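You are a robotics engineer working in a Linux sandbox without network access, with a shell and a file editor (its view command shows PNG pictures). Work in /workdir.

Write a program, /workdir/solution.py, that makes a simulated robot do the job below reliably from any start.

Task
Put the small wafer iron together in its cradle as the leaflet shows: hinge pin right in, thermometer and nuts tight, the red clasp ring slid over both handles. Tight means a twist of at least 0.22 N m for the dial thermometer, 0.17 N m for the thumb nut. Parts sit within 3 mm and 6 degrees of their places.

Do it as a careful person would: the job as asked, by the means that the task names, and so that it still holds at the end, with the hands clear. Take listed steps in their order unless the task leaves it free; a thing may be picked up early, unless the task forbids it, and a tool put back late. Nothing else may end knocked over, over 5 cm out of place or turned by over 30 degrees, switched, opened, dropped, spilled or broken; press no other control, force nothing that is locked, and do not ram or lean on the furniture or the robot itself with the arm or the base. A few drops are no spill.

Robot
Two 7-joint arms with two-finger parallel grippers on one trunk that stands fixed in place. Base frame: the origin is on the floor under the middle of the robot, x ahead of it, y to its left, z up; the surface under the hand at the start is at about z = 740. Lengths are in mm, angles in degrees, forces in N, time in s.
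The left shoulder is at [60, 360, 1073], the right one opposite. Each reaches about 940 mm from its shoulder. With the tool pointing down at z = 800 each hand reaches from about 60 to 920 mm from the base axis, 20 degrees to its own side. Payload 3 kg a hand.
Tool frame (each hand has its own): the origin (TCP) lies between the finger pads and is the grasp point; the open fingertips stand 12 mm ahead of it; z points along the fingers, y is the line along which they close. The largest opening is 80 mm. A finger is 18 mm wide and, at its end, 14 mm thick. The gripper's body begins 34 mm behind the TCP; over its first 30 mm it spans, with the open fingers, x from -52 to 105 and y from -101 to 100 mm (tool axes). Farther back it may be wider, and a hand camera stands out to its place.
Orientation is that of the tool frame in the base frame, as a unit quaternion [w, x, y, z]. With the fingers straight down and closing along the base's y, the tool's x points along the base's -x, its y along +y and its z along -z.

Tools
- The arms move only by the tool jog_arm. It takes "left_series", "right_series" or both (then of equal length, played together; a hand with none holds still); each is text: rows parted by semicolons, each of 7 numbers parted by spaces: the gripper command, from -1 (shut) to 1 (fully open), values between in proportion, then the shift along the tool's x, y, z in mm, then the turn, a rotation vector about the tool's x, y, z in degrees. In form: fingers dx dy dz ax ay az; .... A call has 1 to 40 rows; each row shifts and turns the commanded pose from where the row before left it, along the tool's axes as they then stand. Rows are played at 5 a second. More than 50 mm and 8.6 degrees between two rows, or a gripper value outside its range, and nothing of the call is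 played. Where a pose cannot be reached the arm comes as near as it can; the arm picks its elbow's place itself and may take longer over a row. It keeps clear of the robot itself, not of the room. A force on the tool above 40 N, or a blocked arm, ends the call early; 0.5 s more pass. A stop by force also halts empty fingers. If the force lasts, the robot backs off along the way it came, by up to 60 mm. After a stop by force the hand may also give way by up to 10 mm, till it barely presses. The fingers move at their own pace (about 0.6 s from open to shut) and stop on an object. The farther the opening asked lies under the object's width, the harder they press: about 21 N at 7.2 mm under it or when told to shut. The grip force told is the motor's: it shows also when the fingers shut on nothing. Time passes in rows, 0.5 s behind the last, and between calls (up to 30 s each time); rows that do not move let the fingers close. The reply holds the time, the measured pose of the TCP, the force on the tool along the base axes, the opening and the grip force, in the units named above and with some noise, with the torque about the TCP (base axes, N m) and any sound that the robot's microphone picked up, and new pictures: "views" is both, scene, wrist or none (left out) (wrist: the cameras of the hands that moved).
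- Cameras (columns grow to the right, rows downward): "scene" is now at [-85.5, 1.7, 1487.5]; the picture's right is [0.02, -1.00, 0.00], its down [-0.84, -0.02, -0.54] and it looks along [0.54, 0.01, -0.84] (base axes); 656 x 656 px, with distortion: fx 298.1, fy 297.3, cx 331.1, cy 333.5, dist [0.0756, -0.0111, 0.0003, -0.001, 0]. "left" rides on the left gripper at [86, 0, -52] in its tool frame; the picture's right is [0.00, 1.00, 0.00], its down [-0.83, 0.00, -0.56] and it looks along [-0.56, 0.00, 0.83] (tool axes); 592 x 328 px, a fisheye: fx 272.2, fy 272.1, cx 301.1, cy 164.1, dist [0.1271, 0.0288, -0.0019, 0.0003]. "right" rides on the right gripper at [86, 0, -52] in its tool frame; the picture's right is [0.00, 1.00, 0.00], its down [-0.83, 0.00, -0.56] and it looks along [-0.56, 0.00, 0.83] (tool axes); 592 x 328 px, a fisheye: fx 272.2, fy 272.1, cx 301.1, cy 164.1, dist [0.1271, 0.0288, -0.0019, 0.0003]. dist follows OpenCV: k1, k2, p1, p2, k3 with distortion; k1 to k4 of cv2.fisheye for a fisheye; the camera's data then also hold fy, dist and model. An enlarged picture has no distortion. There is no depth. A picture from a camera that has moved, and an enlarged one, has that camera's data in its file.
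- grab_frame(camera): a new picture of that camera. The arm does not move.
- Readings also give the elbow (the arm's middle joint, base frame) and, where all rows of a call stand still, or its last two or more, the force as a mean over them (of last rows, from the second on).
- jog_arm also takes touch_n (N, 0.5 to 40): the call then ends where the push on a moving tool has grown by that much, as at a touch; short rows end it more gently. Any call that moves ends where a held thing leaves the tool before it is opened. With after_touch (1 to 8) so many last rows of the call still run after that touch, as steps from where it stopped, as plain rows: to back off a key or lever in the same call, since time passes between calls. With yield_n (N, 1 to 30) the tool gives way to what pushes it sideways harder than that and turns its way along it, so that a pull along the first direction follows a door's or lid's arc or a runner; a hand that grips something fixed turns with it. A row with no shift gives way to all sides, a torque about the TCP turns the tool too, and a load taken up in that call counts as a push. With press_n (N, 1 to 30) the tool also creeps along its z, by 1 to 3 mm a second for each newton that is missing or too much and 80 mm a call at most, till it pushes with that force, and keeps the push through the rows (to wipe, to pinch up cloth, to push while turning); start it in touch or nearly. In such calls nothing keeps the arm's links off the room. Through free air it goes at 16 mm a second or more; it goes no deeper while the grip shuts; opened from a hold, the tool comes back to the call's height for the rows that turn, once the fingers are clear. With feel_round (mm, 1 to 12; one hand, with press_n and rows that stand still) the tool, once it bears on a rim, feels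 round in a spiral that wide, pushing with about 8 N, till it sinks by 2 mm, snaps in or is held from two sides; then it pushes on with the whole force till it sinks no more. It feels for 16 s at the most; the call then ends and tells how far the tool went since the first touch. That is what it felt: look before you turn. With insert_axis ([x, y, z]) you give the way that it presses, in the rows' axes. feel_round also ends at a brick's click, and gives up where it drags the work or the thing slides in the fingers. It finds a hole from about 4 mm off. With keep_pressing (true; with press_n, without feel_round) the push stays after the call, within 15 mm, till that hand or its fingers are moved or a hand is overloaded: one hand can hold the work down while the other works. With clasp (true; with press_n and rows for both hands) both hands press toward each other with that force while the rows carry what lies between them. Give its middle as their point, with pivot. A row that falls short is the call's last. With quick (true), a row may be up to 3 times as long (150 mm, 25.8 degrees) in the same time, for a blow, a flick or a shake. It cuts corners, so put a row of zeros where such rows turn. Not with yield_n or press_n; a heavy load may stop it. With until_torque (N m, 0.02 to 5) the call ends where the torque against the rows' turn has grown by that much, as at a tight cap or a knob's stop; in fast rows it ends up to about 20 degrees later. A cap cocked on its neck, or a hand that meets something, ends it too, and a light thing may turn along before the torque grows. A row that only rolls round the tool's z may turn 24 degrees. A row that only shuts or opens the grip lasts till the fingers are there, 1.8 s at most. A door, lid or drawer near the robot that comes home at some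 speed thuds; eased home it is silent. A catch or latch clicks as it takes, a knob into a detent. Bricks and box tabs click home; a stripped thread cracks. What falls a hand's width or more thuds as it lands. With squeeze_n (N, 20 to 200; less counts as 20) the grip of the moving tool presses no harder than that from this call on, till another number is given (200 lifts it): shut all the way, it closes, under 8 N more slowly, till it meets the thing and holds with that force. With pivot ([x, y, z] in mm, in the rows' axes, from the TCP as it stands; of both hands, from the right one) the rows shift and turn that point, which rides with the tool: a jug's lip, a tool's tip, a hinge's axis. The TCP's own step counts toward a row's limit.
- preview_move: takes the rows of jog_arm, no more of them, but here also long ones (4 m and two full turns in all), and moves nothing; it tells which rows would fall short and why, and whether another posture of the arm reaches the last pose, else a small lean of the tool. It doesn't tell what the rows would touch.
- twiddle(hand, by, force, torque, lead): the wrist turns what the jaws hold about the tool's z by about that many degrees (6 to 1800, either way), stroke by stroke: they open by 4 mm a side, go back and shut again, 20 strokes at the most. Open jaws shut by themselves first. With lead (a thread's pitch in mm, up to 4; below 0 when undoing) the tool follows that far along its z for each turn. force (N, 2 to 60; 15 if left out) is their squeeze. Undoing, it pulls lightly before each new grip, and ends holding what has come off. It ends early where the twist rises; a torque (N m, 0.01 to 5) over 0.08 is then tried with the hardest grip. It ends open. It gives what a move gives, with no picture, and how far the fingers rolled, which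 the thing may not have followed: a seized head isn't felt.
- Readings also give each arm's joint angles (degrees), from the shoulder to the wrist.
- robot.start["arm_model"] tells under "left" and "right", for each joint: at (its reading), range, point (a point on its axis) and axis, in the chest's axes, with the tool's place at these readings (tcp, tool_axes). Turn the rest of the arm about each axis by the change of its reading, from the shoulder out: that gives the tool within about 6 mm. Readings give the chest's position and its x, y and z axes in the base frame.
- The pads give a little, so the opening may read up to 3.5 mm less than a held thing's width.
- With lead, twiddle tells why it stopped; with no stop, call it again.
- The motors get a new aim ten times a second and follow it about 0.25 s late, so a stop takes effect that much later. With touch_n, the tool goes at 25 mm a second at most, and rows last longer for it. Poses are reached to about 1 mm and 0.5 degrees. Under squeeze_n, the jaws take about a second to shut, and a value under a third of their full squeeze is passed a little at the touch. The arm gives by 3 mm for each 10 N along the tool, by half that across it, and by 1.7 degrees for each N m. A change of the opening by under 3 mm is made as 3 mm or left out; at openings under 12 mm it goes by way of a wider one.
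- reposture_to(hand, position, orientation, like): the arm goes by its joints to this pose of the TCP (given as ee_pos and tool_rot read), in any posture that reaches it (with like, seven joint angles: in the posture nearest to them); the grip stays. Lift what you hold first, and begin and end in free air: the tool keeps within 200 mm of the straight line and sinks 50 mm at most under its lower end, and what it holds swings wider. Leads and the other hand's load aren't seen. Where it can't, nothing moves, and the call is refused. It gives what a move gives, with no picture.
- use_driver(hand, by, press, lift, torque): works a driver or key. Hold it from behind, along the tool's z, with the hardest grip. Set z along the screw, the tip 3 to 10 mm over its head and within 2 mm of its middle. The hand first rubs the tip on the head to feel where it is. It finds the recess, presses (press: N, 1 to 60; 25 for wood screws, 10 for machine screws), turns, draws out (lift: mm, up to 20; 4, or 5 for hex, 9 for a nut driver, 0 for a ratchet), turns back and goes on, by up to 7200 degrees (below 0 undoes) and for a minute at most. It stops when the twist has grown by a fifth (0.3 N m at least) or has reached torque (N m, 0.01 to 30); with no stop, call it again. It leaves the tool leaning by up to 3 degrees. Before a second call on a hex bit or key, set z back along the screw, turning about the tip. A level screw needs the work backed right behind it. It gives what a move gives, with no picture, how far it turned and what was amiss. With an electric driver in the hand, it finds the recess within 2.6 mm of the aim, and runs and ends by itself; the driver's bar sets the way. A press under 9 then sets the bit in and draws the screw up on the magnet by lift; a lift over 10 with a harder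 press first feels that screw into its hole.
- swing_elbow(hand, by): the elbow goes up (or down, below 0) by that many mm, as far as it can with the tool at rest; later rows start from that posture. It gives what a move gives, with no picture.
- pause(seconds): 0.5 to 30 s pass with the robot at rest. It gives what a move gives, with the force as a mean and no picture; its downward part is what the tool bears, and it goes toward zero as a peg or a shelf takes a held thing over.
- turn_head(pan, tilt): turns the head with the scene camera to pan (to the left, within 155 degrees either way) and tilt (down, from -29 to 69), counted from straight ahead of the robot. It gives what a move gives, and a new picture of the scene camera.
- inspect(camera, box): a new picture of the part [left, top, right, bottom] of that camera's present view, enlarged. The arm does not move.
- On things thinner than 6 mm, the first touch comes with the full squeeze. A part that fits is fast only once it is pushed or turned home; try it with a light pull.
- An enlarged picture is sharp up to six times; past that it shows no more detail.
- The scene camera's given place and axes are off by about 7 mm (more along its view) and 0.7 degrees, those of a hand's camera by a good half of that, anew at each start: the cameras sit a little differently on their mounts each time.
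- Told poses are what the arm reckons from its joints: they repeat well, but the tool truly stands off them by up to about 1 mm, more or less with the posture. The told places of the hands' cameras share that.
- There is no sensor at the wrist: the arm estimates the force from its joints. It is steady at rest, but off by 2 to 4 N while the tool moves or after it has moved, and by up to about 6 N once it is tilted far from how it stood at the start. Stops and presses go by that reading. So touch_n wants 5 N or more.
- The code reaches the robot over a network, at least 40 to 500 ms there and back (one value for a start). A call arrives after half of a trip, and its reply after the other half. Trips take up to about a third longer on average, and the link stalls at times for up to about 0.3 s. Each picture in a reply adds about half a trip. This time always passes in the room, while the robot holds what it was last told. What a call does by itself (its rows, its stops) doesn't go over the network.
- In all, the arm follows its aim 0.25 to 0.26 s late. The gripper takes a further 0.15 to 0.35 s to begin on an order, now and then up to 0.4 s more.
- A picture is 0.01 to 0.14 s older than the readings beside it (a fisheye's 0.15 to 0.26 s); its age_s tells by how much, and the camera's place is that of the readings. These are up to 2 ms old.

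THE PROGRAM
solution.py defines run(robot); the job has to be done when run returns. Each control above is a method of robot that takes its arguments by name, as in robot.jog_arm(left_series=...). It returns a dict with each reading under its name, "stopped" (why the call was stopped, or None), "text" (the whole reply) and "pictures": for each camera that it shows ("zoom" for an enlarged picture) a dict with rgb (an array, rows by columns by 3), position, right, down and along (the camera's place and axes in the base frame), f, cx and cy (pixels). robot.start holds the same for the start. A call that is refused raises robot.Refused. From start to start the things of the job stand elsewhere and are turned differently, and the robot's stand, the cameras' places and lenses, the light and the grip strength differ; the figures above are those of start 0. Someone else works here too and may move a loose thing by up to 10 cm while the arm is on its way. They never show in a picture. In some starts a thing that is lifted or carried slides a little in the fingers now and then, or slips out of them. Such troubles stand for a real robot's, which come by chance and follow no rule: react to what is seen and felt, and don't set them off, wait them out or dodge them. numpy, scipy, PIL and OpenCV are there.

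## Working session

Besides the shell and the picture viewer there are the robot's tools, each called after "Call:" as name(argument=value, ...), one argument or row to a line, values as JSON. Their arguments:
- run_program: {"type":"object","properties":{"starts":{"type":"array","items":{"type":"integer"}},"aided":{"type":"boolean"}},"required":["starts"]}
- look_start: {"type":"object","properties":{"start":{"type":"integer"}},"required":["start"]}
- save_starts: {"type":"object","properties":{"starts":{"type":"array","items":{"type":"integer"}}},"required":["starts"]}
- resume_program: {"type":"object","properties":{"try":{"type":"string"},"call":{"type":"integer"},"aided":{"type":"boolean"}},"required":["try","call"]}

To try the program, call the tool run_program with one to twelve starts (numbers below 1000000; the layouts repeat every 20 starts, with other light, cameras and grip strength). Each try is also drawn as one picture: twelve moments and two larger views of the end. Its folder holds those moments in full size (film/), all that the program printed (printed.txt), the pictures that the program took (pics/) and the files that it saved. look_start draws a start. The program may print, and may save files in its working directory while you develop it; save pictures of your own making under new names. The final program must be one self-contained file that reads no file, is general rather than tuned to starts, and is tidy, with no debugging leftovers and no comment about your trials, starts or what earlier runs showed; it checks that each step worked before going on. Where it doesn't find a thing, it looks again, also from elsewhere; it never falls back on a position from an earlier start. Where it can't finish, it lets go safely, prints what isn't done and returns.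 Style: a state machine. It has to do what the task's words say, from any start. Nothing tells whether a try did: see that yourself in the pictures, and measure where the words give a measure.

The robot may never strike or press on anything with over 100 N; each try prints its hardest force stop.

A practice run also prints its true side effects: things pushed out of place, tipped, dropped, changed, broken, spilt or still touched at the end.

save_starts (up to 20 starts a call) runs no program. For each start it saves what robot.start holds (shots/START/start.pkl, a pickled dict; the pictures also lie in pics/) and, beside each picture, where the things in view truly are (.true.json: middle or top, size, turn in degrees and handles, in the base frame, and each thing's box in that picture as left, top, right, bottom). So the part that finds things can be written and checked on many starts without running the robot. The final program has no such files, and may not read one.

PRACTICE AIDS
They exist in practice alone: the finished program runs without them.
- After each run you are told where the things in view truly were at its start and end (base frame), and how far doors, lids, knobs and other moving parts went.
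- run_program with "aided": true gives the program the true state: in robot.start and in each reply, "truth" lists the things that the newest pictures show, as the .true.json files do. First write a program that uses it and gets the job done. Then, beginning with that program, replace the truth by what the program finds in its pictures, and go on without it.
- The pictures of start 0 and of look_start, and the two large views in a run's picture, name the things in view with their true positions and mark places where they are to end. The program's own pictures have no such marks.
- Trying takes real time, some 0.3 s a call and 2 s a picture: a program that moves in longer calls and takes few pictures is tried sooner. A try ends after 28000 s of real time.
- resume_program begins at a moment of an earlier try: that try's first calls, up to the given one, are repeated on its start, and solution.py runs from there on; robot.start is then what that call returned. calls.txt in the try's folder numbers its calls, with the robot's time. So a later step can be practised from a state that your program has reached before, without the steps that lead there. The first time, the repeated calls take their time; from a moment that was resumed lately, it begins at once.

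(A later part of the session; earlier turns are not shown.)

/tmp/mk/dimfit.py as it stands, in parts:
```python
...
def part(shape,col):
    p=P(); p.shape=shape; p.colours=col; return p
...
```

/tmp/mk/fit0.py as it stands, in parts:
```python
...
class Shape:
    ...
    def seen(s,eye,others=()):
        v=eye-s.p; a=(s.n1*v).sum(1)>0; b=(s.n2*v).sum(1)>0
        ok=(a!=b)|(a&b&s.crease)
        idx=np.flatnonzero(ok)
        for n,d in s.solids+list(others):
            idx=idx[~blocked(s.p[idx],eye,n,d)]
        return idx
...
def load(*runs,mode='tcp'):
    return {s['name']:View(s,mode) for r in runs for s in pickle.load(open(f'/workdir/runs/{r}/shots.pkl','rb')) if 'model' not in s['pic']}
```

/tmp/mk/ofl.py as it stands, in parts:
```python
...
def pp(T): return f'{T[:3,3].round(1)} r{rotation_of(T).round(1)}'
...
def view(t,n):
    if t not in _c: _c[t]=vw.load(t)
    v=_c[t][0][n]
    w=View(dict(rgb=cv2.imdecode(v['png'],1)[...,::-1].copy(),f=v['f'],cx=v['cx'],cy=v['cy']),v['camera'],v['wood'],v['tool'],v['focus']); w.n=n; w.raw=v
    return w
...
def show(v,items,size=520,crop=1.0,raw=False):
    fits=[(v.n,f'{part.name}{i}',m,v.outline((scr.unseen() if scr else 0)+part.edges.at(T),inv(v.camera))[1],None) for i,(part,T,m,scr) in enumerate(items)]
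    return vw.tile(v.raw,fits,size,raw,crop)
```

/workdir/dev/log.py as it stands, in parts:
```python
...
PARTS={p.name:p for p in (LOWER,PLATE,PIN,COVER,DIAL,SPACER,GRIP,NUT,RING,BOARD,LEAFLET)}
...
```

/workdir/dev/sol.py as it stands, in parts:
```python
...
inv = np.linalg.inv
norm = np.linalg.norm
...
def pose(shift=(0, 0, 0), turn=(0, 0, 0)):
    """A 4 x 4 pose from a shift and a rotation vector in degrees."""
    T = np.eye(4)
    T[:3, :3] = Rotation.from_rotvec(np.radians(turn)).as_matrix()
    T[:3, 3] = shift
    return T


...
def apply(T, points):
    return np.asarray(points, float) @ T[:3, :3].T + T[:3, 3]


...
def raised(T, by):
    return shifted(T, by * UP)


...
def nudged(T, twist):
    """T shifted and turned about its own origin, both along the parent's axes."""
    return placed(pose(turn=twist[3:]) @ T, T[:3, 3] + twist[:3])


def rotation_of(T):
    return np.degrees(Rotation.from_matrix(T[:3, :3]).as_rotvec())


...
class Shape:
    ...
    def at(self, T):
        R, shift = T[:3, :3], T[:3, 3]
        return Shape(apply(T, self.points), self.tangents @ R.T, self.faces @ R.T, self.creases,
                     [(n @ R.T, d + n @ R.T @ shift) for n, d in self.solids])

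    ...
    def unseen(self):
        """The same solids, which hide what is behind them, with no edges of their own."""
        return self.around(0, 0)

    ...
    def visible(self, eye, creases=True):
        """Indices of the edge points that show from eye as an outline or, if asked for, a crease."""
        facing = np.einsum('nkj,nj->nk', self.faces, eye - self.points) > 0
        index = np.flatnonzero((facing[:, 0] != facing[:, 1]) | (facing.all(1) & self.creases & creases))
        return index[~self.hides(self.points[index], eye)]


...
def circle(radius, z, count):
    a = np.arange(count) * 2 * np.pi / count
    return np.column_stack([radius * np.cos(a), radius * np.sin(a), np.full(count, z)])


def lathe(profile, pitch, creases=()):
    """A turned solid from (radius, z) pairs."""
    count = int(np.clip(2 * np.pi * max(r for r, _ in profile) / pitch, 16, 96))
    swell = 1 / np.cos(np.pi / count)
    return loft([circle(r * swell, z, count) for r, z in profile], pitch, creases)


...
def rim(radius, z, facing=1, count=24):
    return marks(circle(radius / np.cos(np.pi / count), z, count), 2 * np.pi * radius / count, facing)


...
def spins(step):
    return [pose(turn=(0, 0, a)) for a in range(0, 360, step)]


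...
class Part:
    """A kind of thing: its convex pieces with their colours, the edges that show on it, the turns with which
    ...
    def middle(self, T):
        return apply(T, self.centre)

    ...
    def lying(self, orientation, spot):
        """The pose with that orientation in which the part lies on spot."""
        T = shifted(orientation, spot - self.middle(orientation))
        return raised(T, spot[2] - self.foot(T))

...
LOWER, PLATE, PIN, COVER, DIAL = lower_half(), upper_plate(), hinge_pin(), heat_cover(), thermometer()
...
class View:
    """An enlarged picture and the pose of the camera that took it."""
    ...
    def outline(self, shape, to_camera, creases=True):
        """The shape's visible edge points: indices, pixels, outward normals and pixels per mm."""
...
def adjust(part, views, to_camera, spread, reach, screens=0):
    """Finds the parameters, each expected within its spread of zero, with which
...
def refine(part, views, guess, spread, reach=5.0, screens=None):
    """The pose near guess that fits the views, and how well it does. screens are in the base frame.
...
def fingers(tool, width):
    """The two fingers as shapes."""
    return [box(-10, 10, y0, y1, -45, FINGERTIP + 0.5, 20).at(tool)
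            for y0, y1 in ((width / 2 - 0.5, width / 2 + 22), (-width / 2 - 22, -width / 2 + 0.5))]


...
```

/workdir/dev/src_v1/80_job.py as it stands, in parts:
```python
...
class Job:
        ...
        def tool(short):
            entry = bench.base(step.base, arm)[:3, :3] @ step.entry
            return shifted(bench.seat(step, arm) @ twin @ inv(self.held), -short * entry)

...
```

```bash
cd /workdir/dev; cat > g6.py <<'EOF'
from ofl import *
D=pickle.load(open('/tmp/gauges.pkl','rb'))
def mk(v):
    w=View(dict(rgb=cv2.imdecode(v['png'],1)[...,::-1].copy(),f=v['f'],cx=v['cx'],cy=v['cy']),v['camera'],v['wood'],v['tool'],v['focus']); w.raw=v; w.n=0; return w
def cands(d,part,view,held0,sags=range(-6,13,3),tips=(0,-4,4,-8,8)):
    out=[]; tcp=view.tool
    for sag,tip,reach in itertools.product(sags,tips,(1.9,4)):
        held=inv(tcp)@raised(tcp@pose(turn=(0,tip,0))@held0,-sag)
        scr=sum(fingers(inv(held),d['width'])).unseen()
        tw,m=adjust(part,[view],lambda x,_:inv(d['mount'])@nudged(held,x),[0.7,0.5,1.5,0.5,4,1],reach,scr)
        H=nudged(held,tw); n=len(view.outline(scr+part.edges,inv(d['mount'])@H)[0])
        out.append((m,n,sag,tip,reach,H))
    return out
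if __name__=='__main__':
  for d in D:
    if (d['t'],d['n']) in [('031_start57',32),('034_start104',33),('034_start111',37),('034_start111',39),('031_start71',85),('034_start107',33)]:
        v=mk(d['raw']); C=cands(d,PIN,v,d['held']); print(d['t'],d['n']); seen=[]
        for m,n,sag,tip,reach,H in sorted(C,key=lambda c:-c[0]):
            tipz=(apply(H,(0,0,70))-apply(d['held'],(0,0,70))); hd=(apply(H,(0,0,5))-apply(d['held'],(0,0,5)))
            if any(norm(tipz-s)<0.7 for s in seen): continue
            seen.append(tipz); print('   ',round(m,2),n,(sag,tip,reach),'tip',tipz.round(1),'head',hd.round(1),rotation_of(H@inv(d['held']))[1].round(1))
            if len(seen)>6: break
EOF
time python3 g6.py
```

```text
031_start57 32
    0.67 110 (0, 0, 1.9) tip [ 0.1 -0.4  0.4] head [ 0.1 -0.3  0.4] -0.0
    0.58 111 (0, 0, 4) tip [ 0.8 -0.2 -7.7] head [ 0.4 -0.3  0.1] -6.9
    0.57 111 (0, -8, 4) tip [-0.2 -0.2 -7.5] head [-0.8 -0.3  1.3] -7.8
    0.55 110 (0, 8, 4) tip [ 1.  -0.4  2. ] head [ 1.  -0.2 -0.3] 2.0
    0.53 90 (3, 8, 1.9) tip [ 1.6  0.8 11.8] head [0.9 1.4 1.9] 8.7
    0.47 109 (0, 8, 1.9) tip [ 1.2 -0.5  3.8] head [ 1.1 -0.2 -0.5] 3.8
    0.42 113 (-3, -8, 1.9) tip [  0.   -0.1 -13.8] head [-0.9 -0.9 -2.6] -10.0
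031_start71 85
    0.62 79 (0, 4, 4) tip [ 0.7 -0.6  0. ] head [ 0.6 -0.1 -0.2] 0.2
    0.59 77 (-3, 0, 4) tip [-0.2 -0.6  0.5] head [-0.3 -0.1  0.3] 0.2
    0.57 47 (-3, 8, 4) tip [ 4.3 -0.3  9.4] head [ 0.8 -0.1 -0.4] 9.2
    0.53 76 (0, 4, 1.9) tip [1.4 0.2 2.4] head [ 0.6  0.  -0.1] 2.3
    0.52 60 (0, 8, 4) tip [ 3.7 -1.1  7.6] head [ 1.2 -0.2  0. ] 7.1
    0.47 80 (6, 4, 1.9) tip [ 3.1 -0.7  8.6] head [ 2.  -0.   4.9] 3.4
    0.46 86 (6, -8, 1.9) tip [-0.9 -0.6  0.3] head [ 0.3 -0.   5.9] -5.1
034_start104 33
    0.65 77 (3, 8, 4) tip [ 3.3 -0.4 19.1] head [ 0.7 -0.1  0.9] 16.2
    0.58 87 (0, 8, 1.9) tip [ 1.1 -1.   2.7] head [ 1.1 -0.2 -0.1] 2.5
    0.55 120 (12, 8, 1.9) tip [ 1.4 -0.4 19.2] head [ 1.  -0.1 11.6] 6.7
    0.54 110 (3, -8, 1.9) tip [-0.9 -0.6 -5.5] head [-1.3 -0.1  2. ] -6.6
    0.53 110 (3, -8, 4) tip [-1.1  0.8 -3.7] head [-1.3  0.   1.9] -4.9
    0.53 110 (0, 4, 1.9) tip [ 0.7 -0.9  0.5] head [ 0.7 -0.2  0.1] 0.4
    0.51 109 (0, 4, 4) tip [0.7 0.2 0.3] head [0.7 0.  0.1] 0.3
034_start107 33
    0.67 82 (0, 4, 4) tip [ 0.8 -0.3  4.9] head [ 0.7 -0.1  1.2] 3.3
    0.65 113 (3, 0, 4) tip [-0.  -0.3  5.2] head [-0.1  0.6  2.1] 2.7
    0.59 106 (0, 0, 1.9) tip [ 0.4  0.6 -0.3] head [0.4 0.  1. ] -1.1
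    0.59 106 (0, -8, 4) tip [-0.7  0.6  0.1] head [-0.8  0.   2.4] -2.0
    0.52 89 (-3, 8, 4) tip [ 1.7 -0.4  4.6] head [ 1.5 -1.1 -0.1] 4.1
    0.49 113 (6, -4, 1.9) tip [-0.5  2.2  1.8] head [-0.6  2.6  5.1] -2.9
    0.47 106 (0, -4, 1.9) tip [-0.1 -0.4  0.6] head [-0.1 -0.1  1.7] -0.9
034_start111 37
    0.76 50 (0, 8, 4) tip [ 3.6 -0.6  6.8] head [ 1.3  0.  -0.2] 6.5
    0.7 75 (0, 0, 4) tip [0.9 0.1 3.3] head [0.2 0.1 1. ] 2.1
    0.65 74 (3, -8, 1.9) tip [-0.   0.   3.7] head [-0.6  0.3  1.8] 1.7
    0.51 44 (-3, 8, 4) tip [ 5.  -0.8 11.2] head [ 1.  -0.7  0.2] 10.3
    0.47 86 (6, 0, 4) tip [ 2.1 -0.3  6.9] head [1.5 0.9 4.6] 2.2
    0.47 63 (6, 4, 4) tip [ 4.9 -0.2 11.6] head [1.9 0.8 3.2] 7.9
    0.41 44 (-3, 8, 1.9) tip [ 3.9 -1.   7.5] head [ 0.7 -0.9 -1.7] 8.6
034_start111 39
    0.74 50 (0, 8, 1.9) tip [ 3.6 -0.5  6.7] head [ 1.3 -0.  -0.2] 6.4
    0.7 75 (0, 4, 4) tip [1.4 0.2 2.9] head [0.7 0.1 0.6] 2.1
    0.62 79 (0, 0, 1.9) tip [-0.   0.2 -0. ] head [0.1 0.1 0.6] -0.6
    0.62 80 (0, -4, 1.9) tip [-1.  -0.  -1.7] head [-0.3  0.1  0.8] -2.2
    0.59 79 (0, -4, 4) tip [-0.8 -0.4 -0.9] head [-0.3  0.1  0.9] -1.6
    0.59 81 (0, -8, 4) tip [-1.5  0.4 -1.2] head [-0.9  0.1  1.3] -2.3
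    0.59 79 (0, 0, 4) tip [-0.2 -1.  -1.3] head [0.2 0.  0.5] -1.6
real	0m4.419s
user	0m4.526s
sys	0m0.092s
```

```bash
cd /workdir; grep -h -B1 "has been moved" runs/0[23]*/log.txt | grep " fit " | cut -c1-120; echo; for d in runs/03[0124]_*; do awk '/^== /{g=($2=="grasp")} g&&/^    fit /{print $NF, $2,$3}' $d/log.txt; done | sort -n | awk '$1>=0.4' | head -20; python3 dev/vw.py 034_start103 33 34 44 49 -c 4 -s 450
```

```text
    fit hinge pin [30] [ 0.07  0.02  0.   -0.   -0.   -0.  ] 0.07
    fit heat cover [34] [-0.33  0.43  0.01 -0.    0.   -0.  ] 0.03
    fit hinge pin [27] [-0.07 -0.2  -0.   -0.    0.   -0.  ] 0.01
    fit hinge pin [32] [ 0.14 -0.04  0.   -0.   -0.   -0.  ] 0.02
    fit handle grip [74] [ 0.18  0.04  0.   -0.   -0.    0.01] 0.0
    fit heat cover [43] [ 0.11  0.28 -0.15  0.    0.    0.  ] 0.31
    fit hinge pin [27] [ 0.56  0.18  0.01  0.   -0.    0.  ] 0.04
    fit heat cover [93] [-0.47  0.56 -0.18  0.    0.    0.  ] 0.3
    fit hinge pin [31] [-0.18 -0.31 -0.   -0.    0.    0.  ] 0.08
    fit handle grip [72] [ 1.32  0.2   0.   -0.    0.    0.29] 0.09
    fit hinge pin [31] [-0.19  0.17 -0.    0.    0.    0.  ] 0.0
    fit thumb nut [91] [ 0.49  0.26 -0.   -0.    0.   -0.  ] 0.04
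    fit heat cover [37] [-0.51 -0.71 -0.   -0.    0.   -0.  ] 0.02
    fit heat cover [39] [ 0.78  0.1   0.01 -0.    0.    0.  ] 0.03
    fit heat cover [38] [ 0.44 -0.84 -0.25 -0.    0.    0.  ] 0.33
    fit heat cover [43] [ 0.33 -0.11 -0.21 -0.    0.    0.  ] 0.3
    fit thumb nut [94] [ 0.01 -0.    0.    0.    0.   -0.  ] 0.0
    fit heat cover [34] [-0.53  0.1  -0.24 -0.    0.   -0.  ] 0.32
    fit heat cover [39] [-0.15  0.74 -0.2   0.    0.    0.  ] 0.34
    fit heat cover [44] [-0.27 -0.95 -0.26 -0.    0.    0.  ] 0.37
    fit spacer [64] [-0.17 -0.04 -0.    0.   -0.   -0.  ] 0.03
    fit hinge pin [27] [-0.93  0.04 -0.01  0.    0.   -0.  ] 0.01
    fit clasp ring [107] [ 0.08 -0.04 -0.    0.    0.    0.  ] 0.0

0.43 heat cover
0.49 heat cover
0.5 heat cover
0.51 heat cover
0.51 heat cover
0.54 heat cover
0.55 heat cover
0.55 heat cover
0.56 heat cover
0.57 heat cover
0.57 heat cover
0.57 heat cover
0.57 hinge pin
0.58 clasp ring
0.58 heat cover
0.58 heat cover
0.58 heat cover
0.6 heat cover
0.6 heat cover
0.6 heat cover
```

View /tmp/m.png

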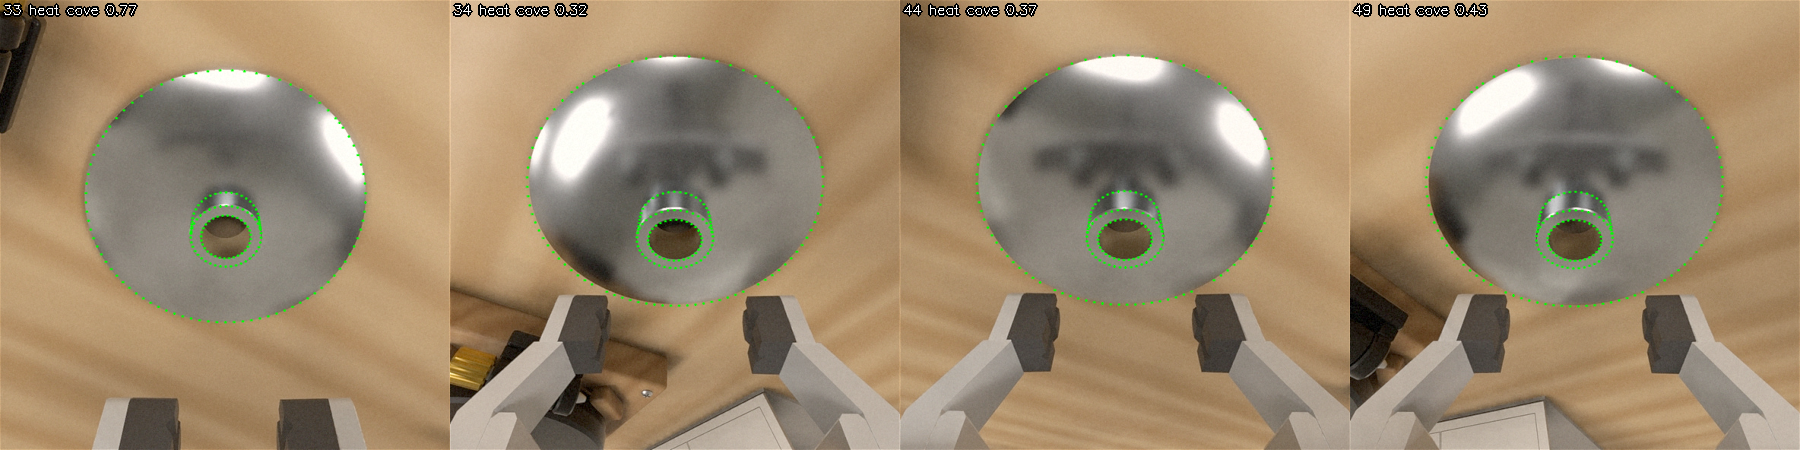

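```bash
cd /workdir/dev; cat > g7.py <<'EOF'
from g6 import *
import sys
k=int(sys.argv[1]); R=[]
for d in D[k::2]:
    P=PARTS[d['part']]; v=mk(d['raw']); R.append((d['t'],d['n'],cands(d,P,v,d['held'])))
pickle.dump(R,open(f'/tmp/cands{k}.pkl','wb'))
EOF
(python3 g7.py 0 & python3 g7.py 1; wait) 2>&1 | tail -3
cat > g8.py <<'EOF'
from g6 import *
C={(t,n):c for k in (0,1) for t,n,c in pickle.load(open(f'/tmp/cands{k}.pkl','rb'))}
def disp(P,A,B): return norm(apply(A,P.cloud)-apply(B,P.cloud),axis=1)
for d in D:
    P=PARTS[d['part']]; c=C[d['t'],d['n']]; N=max(x[1] for x in c)
    b=max(c,key=lambda x:(x[0]-0.35)*x[1]/N-disp(P,x[5],d['held']).mean()/150)
    e=disp(P,b[5],d['res']).max()
    if e>1.2: print(d['t'],d['n'],d['k'],P.name,'diff',e.round(1),'old',(P.middle(d['res'])-P.middle(d['held'])).round(1),rotation_of(d['res']@inv(d['held']))[1].round(1),'new',(P.middle(b[5])-P.middle(d['held'])).round(1),rotation_of(b[5]@inv(d['held']))[1].round(1),round(b[0],2),b[1],N)
EOF
python3 g8.py
```

```text
030_start55 42 0 thermometer diff 1.2 old [-0.3  0.2  1. ] 1.8 new [0.4 0.3 1. ] -0.0 0.79 140 146
030_start67 38 0 hinge pin diff 1.4 old [-0.2 -0.4  0.1] 0.4 new [-1.3 -0.4  0.7] 0.0 0.85 110 119
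030_start67 71 0 spacer diff 1.5 old [ 0.2  0.4 -0.1] -0.7 new [ 1.3  0.4 -0.8] 0.4 0.92 71 94
030_start70 47 0 thermometer diff 11.4 old [-0.6  0.1 -6.7] 10.0 new [-0.3  0.5  1.2] 0.4 0.86 143 148
030_start70 49 0 thermometer diff 9.1 old [ 3.1 -0.   7.7] 14.3 new [1.3 0.2 7.3] -6.0 0.73 145 148
030_start70 98 0 clasp ring diff 1.8 old [0.1 0.5 0.3] -1.1 new [ 1.   0.5 -0.1] 2.0 0.91 134 150
031_start57 32 0 hinge pin diff 8.2 old [ 0.6 -0.2 -3.5] -7.0 new [ 0.1 -0.3  0.4] -0.0 0.67 110 117
031_start66 82 0 handle grip diff 1.8 old [ 3.1 -0.   1.7] 3.1 new [ 1.4 -0.   2.3] 3.4 0.69 128 146
031_start89 95 0 clasp ring diff 1.4 old [ 0.2 -0.  -0.1] -0.0 new [-0.3 -0.   0.3] -2.7 0.9 113 125
032_start86 95 0 clasp ring diff 1.3 old [ 0.3 -0.1 -0.2] 0.3 new [-0.2 -0.1  0.2] -2.4 0.91 112 124
032_start87 59 0 spacer diff 1.5 old [-0.   0.1  0.4] -0.2 new [-1.1  0.1  1.2] -1.5 0.72 75 97
032_start97 32 0 hinge pin diff 1.6 old [ 0.2 -0.1  0.9] 0.2 new [-0.2  0.9  1.5] -0.4 0.66 114 118
034_start102 59 0 spacer diff 1.4 old [ 0.1 -0.1 -0.4] -0.9 new [-0.7 -0.1 -0.1] -4.2 0.9 91 103
034_start103 28 0 hinge pin diff 1.3 old [0.9 0.1 0.5] 1.1 new [-0.   0.1  1. ] 0.7 0.85 109 116
034_start103 88 0 thumb nut diff 1.6 old [-0.1  0.2  0.8] 0.3 new [-1.3  0.2  1.5] -0.6 0.96 88 98
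034_start104 33 0 hinge pin diff 18.7 old [ 1.9 -0.3  9.3] 16.2 new [ 0.7 -0.5  0.3] 0.4 0.53 110 120
034_start104 94 0 thumb nut diff 1.5 old [-0.3 -0.2 -0.2] 0.1 new [-1.5 -0.2  0.5] -0.6 0.98 88 99
034_start107 33 0 hinge pin diff 1.5 old [ 1.2 -0.2  2.7] 3.4 new [0.5 0.2 3.3] 2.8 0.65 113 115
034_start107 35 1 hinge pin diff 6.0 old [-0.1 -0.5  3.5] 3.2 new [0.3 0.1 0.3] -1.2 0.71 106 115
034_start108 42 1 hinge pin diff 4.9 old [-0.  -0.5  3. ] 3.6 new [ 0.2 -0.4  0.5] -0.2 0.75 87 117
034_start111 37 0 hinge pin diff 4.4 old [ 2.3 -0.3  3. ] 6.4 new [0.5 0.1 2.1] 2.1 0.7 75 121
034_start111 39 1 hinge pin diff 4.6 old [ 2.4 -0.4  3. ] 6.5 new [1.  0.2 1.7] 2.1 0.7 75 123
```

```bash
cd /workdir/dev; cat > d2.py <<'EOF'
from ofl import *
t='034_start101'; V=[view(t,n) for n in (48,49)]
body=lathe([(21.4,15),(21.5,22.3),(20.2,24)],2.5,creases=[0,2])+lathe([(15.2,0),(15.2,11)],2.5,creases=[0,1])
P=Part('thermometer',[(lathe([(21,21.3),(20.3,24)],2.5),'pale')],body+rim(18.35,24,count=40)+rim(3.2,0,-1),hull=[circle(15,0,32)],twins=spins(15))
T=P.lying(pose(turn=(0,180,0)),np.array([701,-247,740.]))
T,m=refine(P,V,T,[8,8,0.3,0.1,0.1,0.1],1.9); print(pp(T),m)
cv2.imwrite('/tmp/m.png',np.vstack([np.hstack([show(v,[(P,T,m,None)],750,0.6,raw) for v in V]) for raw in (True,False)]))
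EOF
python3 d2.py
```

```text
[ 699.7 -248.5  763.8] r[  0. 180.  -0.] 0.598643711099912
```

View /tmp/m.png

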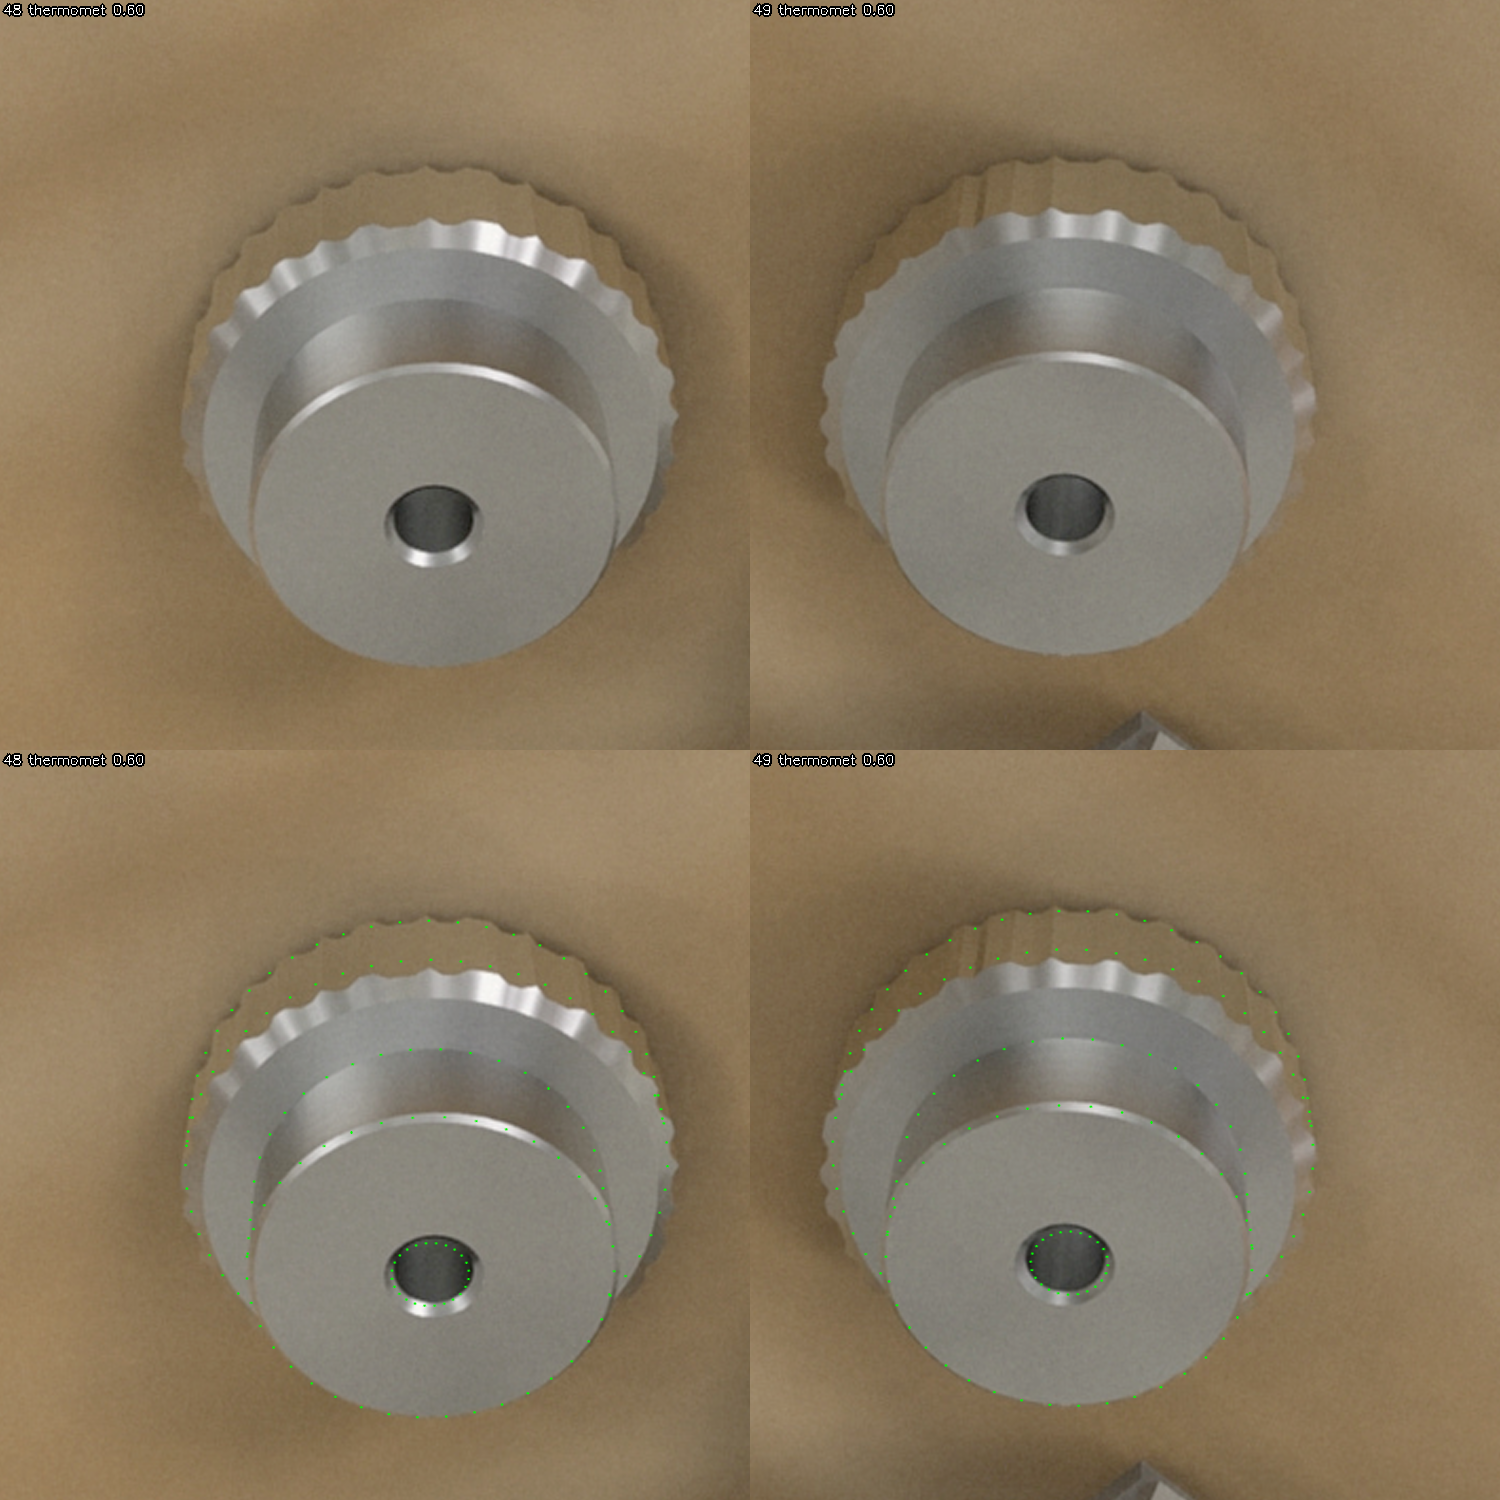

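```bash
cd /workdir/dev; cat > g8.py <<'EOF'
from g6 import *
C={(t,n):c for k in (0,1) for t,n,c in pickle.load(open(f'/tmp/cands{k}.pkl','rb'))}
def disp(P,A,B): return norm(apply(A,P.cloud)-apply(B,P.cloud),axis=1)
tiles=[]
for d in D:
    P=PARTS[d['part']]; c=C[d['t'],d['n']]; eye=d['mount'][:3,3]
    cnt=lambda H:len(P.edges.at(H).visible(eye)); N=cnt(d['held'])
    b=max(c,key=lambda x:(x[0]-0.35)*min(1,cnt(x[5])/N)-disp(P,x[5],d['held']).mean()/150)
    e=disp(P,b[5],d['res']).max()
    if e>1.2:
        print(d['t'],d['n'],d['k'],P.name,'diff',e.round(1),'old',(P.middle(d['res'])-P.middle(d['held'])).round(1),rotation_of(d['res']@inv(d['held']))[1].round(1),'new',(P.middle(b[5])-P.middle(d['held'])).round(1),rotation_of(b[5]@inv(d['held']))[1].round(1),round(b[0],2),b[1],N)
    if P is PIN and d['k']==1 and d['t']>'034':
        v=mk(d['raw']); tiles.append(np.vstack([show(v,[(P,v.tool@H,0,None)],450,0.5) for H in (d['res'],b[5])]))
cv2.imwrite('/tmp/m.png',np.hstack(tiles))
EOF
python3 g8.py
```

```text
030_start55 28 0 hinge pin diff 1.4 old [ 0.1 -0.3  0.4] 0.0 new [-1.  -0.3  1.1] -0.3 0.81 110 134
030_start55 42 0 thermometer diff 1.2 old [-0.3  0.2  1. ] 1.8 new [0.4 0.3 1. ] -0.0 0.79 140 151
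030_start57 73 0 spacer diff 1.4 old [0.3 0.5 0.4] -0.9 new [ 1.3  0.5 -0.3] 0.1 0.98 74 99
030_start67 38 0 hinge pin diff 1.4 old [-0.2 -0.4  0.1] 0.4 new [-1.3 -0.4  0.7] 0.0 0.85 110 134
030_start67 71 0 spacer diff 1.5 old [ 0.2  0.4 -0.1] -0.7 new [ 1.3  0.4 -0.8] 0.4 0.92 71 99
030_start70 47 0 thermometer diff 11.4 old [-0.6  0.1 -6.7] 10.0 new [-0.3  0.5  1.2] 0.4 0.86 143 153
030_start70 49 0 thermometer diff 9.1 old [ 3.1 -0.   7.7] 14.3 new [1.3 0.2 7.3] -6.0 0.73 145 152
030_start70 98 0 clasp ring diff 1.8 old [0.1 0.5 0.3] -1.1 new [ 1.   0.5 -0.1] 2.0 0.91 134 120
031_start57 32 0 hinge pin diff 8.2 old [ 0.6 -0.2 -3.5] -7.0 new [ 0.1 -0.3  0.4] -0.0 0.67 110 134
031_start66 82 0 handle grip diff 1.8 old [ 3.1 -0.   1.7] 3.1 new [ 1.4 -0.   2.3] 3.4 0.69 128 146
031_start84 68 0 spacer diff 1.3 old [ 0.2 -0.  -0. ] -0.7 new [ 1.2  0.  -0.6] 0.4 0.92 70 98
031_start88 68 0 spacer diff 1.4 old [0.3 0.5 0.1] -1.0 new [ 1.3  0.5 -0.6] 0.0 0.96 73 100
031_start89 95 0 clasp ring diff 1.4 old [ 0.2 -0.  -0.1] -0.0 new [-0.3 -0.   0.3] -2.7 0.9 113 154
032_start86 95 0 clasp ring diff 1.3 old [ 0.3 -0.1 -0.2] 0.3 new [-0.2 -0.1  0.2] -2.4 0.91 112 154
032_start91 67 0 spacer diff 1.2 old [0.3 0.2 0.2] -0.7 new [ 1.2  0.1 -0.4] 0.5 0.9 74 98
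032_start96 74 0 thumb nut diff 1.4 old [-0.3  0.   0.7] 0.6 new [-1.3 -0.   1.4] -0.1 0.96 85 100
034_start102 59 0 spacer diff 1.4 old [ 0.1 -0.1 -0.4] -0.9 new [-0.7 -0.1 -0.1] -4.2 0.9 91 106
034_start103 28 0 hinge pin diff 1.3 old [0.9 0.1 0.5] 1.1 new [-0.   0.1  1. ] 0.7 0.85 109 133
034_start104 33 0 hinge pin diff 16.5 old [ 1.9 -0.3  9.3] 16.2 new [ 1.1 -0.5  1.2] 2.5 0.58 87 133
034_start104 70 0 spacer diff 1.3 old [0.2 0.  0.1] -0.9 new [ 1.2 -0.  -0.5] 0.2 0.94 70 98
034_start107 33 0 hinge pin diff 1.5 old [ 1.2 -0.2  2.7] 3.4 new [0.5 0.2 3.3] 2.8 0.65 113 134
034_start107 35 1 hinge pin diff 6.0 old [-0.1 -0.5  3.5] 3.2 new [0.3 0.1 0.3] -1.2 0.71 106 134
034_start108 42 1 hinge pin diff 4.9 old [-0.  -0.5  3. ] 3.6 new [ 0.2 -0.4  0.5] -0.2 0.75 87 110
034_start111 37 0 hinge pin diff 4.4 old [ 2.3 -0.3  3. ] 6.4 new [0.5 0.1 2.1] 2.1 0.7 75 101
034_start111 39 1 hinge pin diff 4.6 old [ 2.4 -0.4  3. ] 6.5 new [1.  0.2 1.7] 2.1 0.7 75 101
```

View /tmp/m.png

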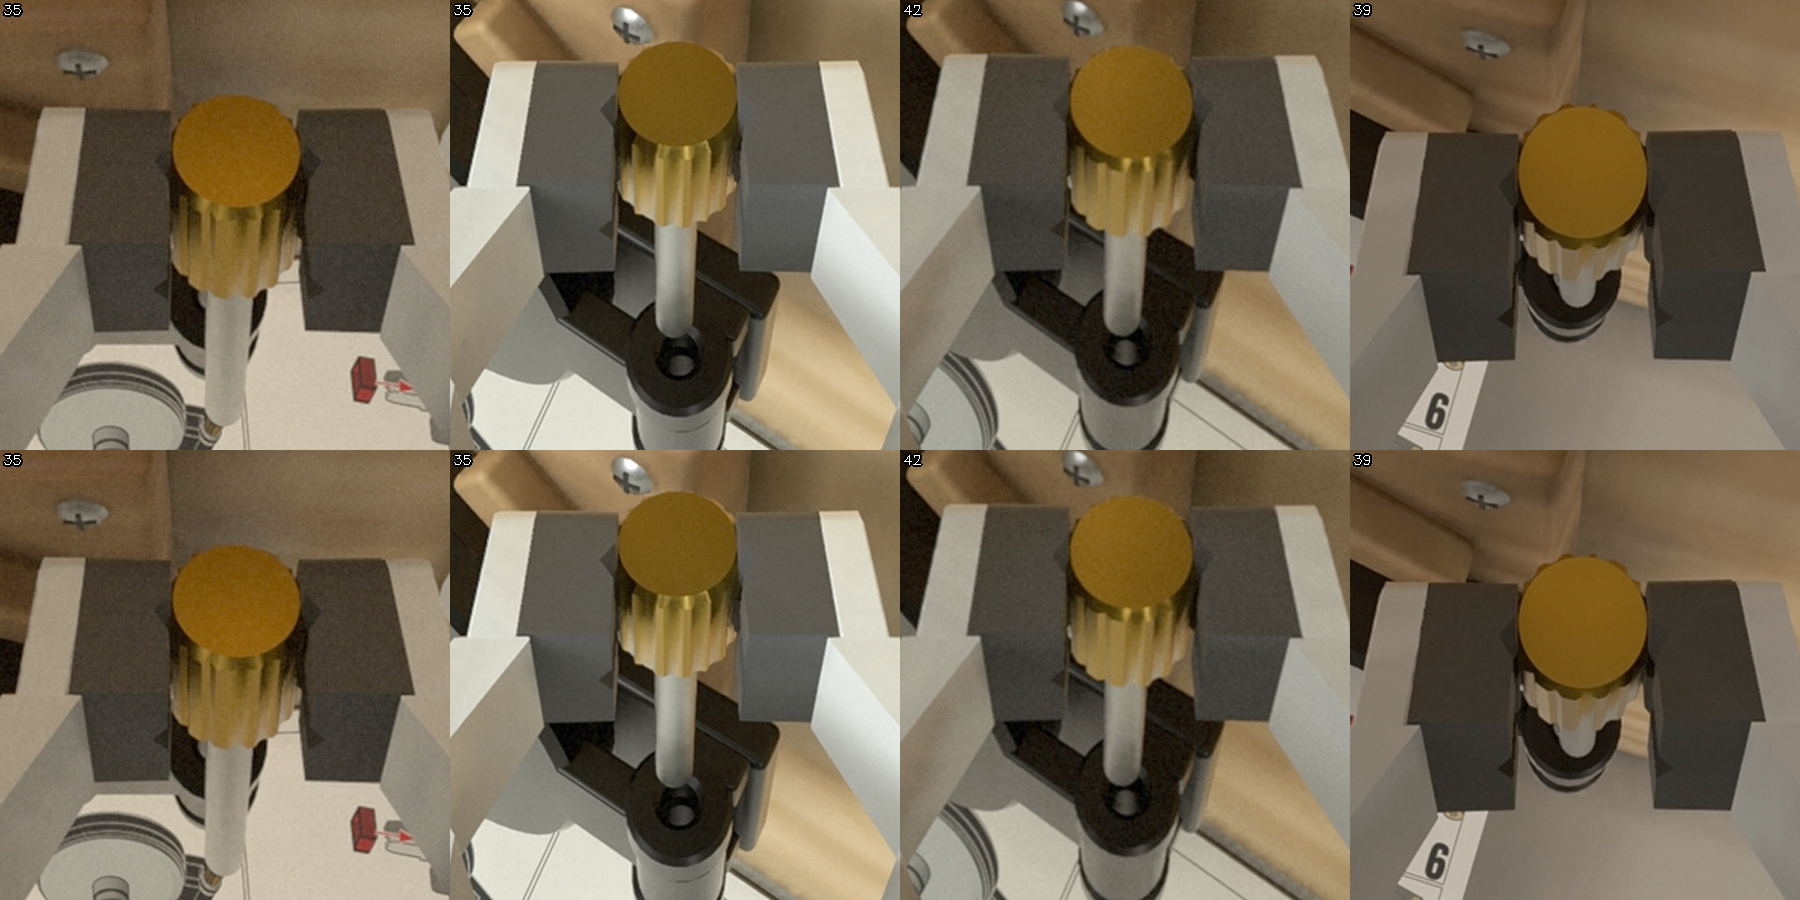

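```bash
cd /workdir/dev; cat > g8.py <<'EOF'
from g6 import *
C={(t,n):c for k in (0,1) for t,n,c in pickle.load(open(f'/tmp/cands{k}.pkl','rb'))}
def disp(P,A,B): return norm(apply(A,P.cloud)-apply(B,P.cloud),axis=1)
for d in D:
    P=PARTS[d['part']]; c=C[d['t'],d['n']]; eye=d['mount'][:3,3]
    cnt=lambda H:len(P.edges.at(H).visible(eye)); N=cnt(d['held'])
    b=max(c,key=lambda x:(x[0]-0.35)*min(1,cnt(x[5])/N/0.9)-0.02*np.hypot(x[2]/3,x[3]/8)-disp(P,x[5],d['held']).max()/300)
    e=disp(P,b[5],d['res']).max()
    if e>1.2:
        print(d['t'],d['n'],d['k'],P.name,'diff',e.round(1),'old',(P.middle(d['res'])-P.middle(d['held'])).round(1),rotation_of(d['res']@inv(d['held']))[1].round(1),'new',(P.middle(b[5])-P.middle(d['held'])).round(1),rotation_of(b[5]@inv(d['held']))[1].round(1),round(b[0],2),cnt(b[5]),N)
EOF
python3 g8.py
```

```text
030_start70 47 0 thermometer diff 11.3 old [-0.6  0.1 -6.7] 10.0 new [-0.2  0.5  1.1] 0.5 0.85 153 153
030_start70 49 0 thermometer diff 9.1 old [ 3.1 -0.   7.7] 14.3 new [1.3 0.2 7.3] -6.0 0.73 153 152
031_start57 32 0 hinge pin diff 8.2 old [ 0.6 -0.2 -3.5] -7.0 new [ 0.1 -0.3  0.4] -0.0 0.67 134 134
031_start66 82 0 handle grip diff 1.8 old [ 3.1 -0.   1.7] 3.1 new [ 1.4 -0.   2.3] 3.4 0.69 146 146
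031_start85 100 0 clasp ring diff 1.3 old [ 0.2 -0.1  0.2] -0.1 new [-0.4 -0.1  0.7] -2.4 0.9 154 154
032_start95 99 0 clasp ring diff 1.2 old [-0.2  0.   0.4] -2.6 new [0.2 0.  0. ] -0.1 0.88 154 154
034_start102 59 0 spacer diff 1.4 old [ 0.1 -0.1 -0.4] -0.9 new [-0.7 -0.1 -0.1] -4.2 0.9 106 106
034_start103 28 0 hinge pin diff 1.3 old [0.9 0.1 0.5] 1.1 new [-0.   0.1  1. ] 0.7 0.85 133 133
034_start103 110 0 clasp ring diff 1.5 old [-0.7  0.2  1. ] -2.3 new [-0.   0.2  0.5] 0.3 0.89 154 154
034_start104 33 0 hinge pin diff 16.5 old [ 1.9 -0.3  9.3] 16.2 new [ 1.1 -0.5  1.2] 2.5 0.58 111 133
034_start107 33 0 hinge pin diff 1.5 old [ 1.2 -0.2  2.7] 3.4 new [0.4 0.2 3.2] 2.9 0.65 132 134
034_start108 42 1 hinge pin diff 4.9 old [-0.  -0.5  3. ] 3.6 new [ 0.2 -0.4  0.5] -0.2 0.75 111 110
034_start111 37 0 hinge pin diff 4.4 old [ 2.3 -0.3  3. ] 6.4 new [0.5 0.1 2.1] 2.1 0.7 99 101
034_start111 39 1 hinge pin diff 4.6 old [ 2.4 -0.4  3. ] 6.5 new [1.  0.2 1.7] 2.1 0.7 99 101
```

```bash
cd /workdir; ls; ls dev dev/src src 2>/dev/null; wc -l dev/src/*.py src/*.py 2>/dev/null
```

```text
dev
pics
runs
shots
solution.py
src
start0
dev:
_resume.py
around.sh
ba.py
build.sh
c1.py
c12.py
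c13.py
c14.py
c15.py
c2.py
c3.py
c4.py
c5.py
c6.py
c7.py
c8.py
c9.py
cal.pkl
d1.py
d2.py
dimfit.py
dm.py
drops.py
e1.py
e2.py
e3.py
e4.py
e40.py
e41.py
e5.py
ed.py
explib.py
f1.py
f2.py
f3.py
fit0.py
g1.py
g2.py
g3.py
g4.py
g5.py
g6.py
g7.py
g8.py
h1.py
h2.py
lg.sh
log.py
lower.pkl
m10.py
m11.py
m12.py
m13.py
m5.py
m6.py
m7.py
m8.py
m9.py
mock.py
mont.py
off.py
ofl.py
p1.py
resume.sh
sol.py
src_v1
src_v2
t1.py
t2.py
t3.py
t4.py
t5.py
t6.py
vw.py

src:
10_geometry.py
20_shapes.py
30_models.py
40_views.py
50_arm.py
60_plans.py
70_bench.py
80_job.py
  108 src/10_geometry.py
  116 src/20_shapes.py
  157 src/30_models.py
  273 src/40_views.py
  220 src/50_arm.py
  179 src/60_plans.py
  113 src/70_bench.py
  614 src/80_job.py
 1780 total
```

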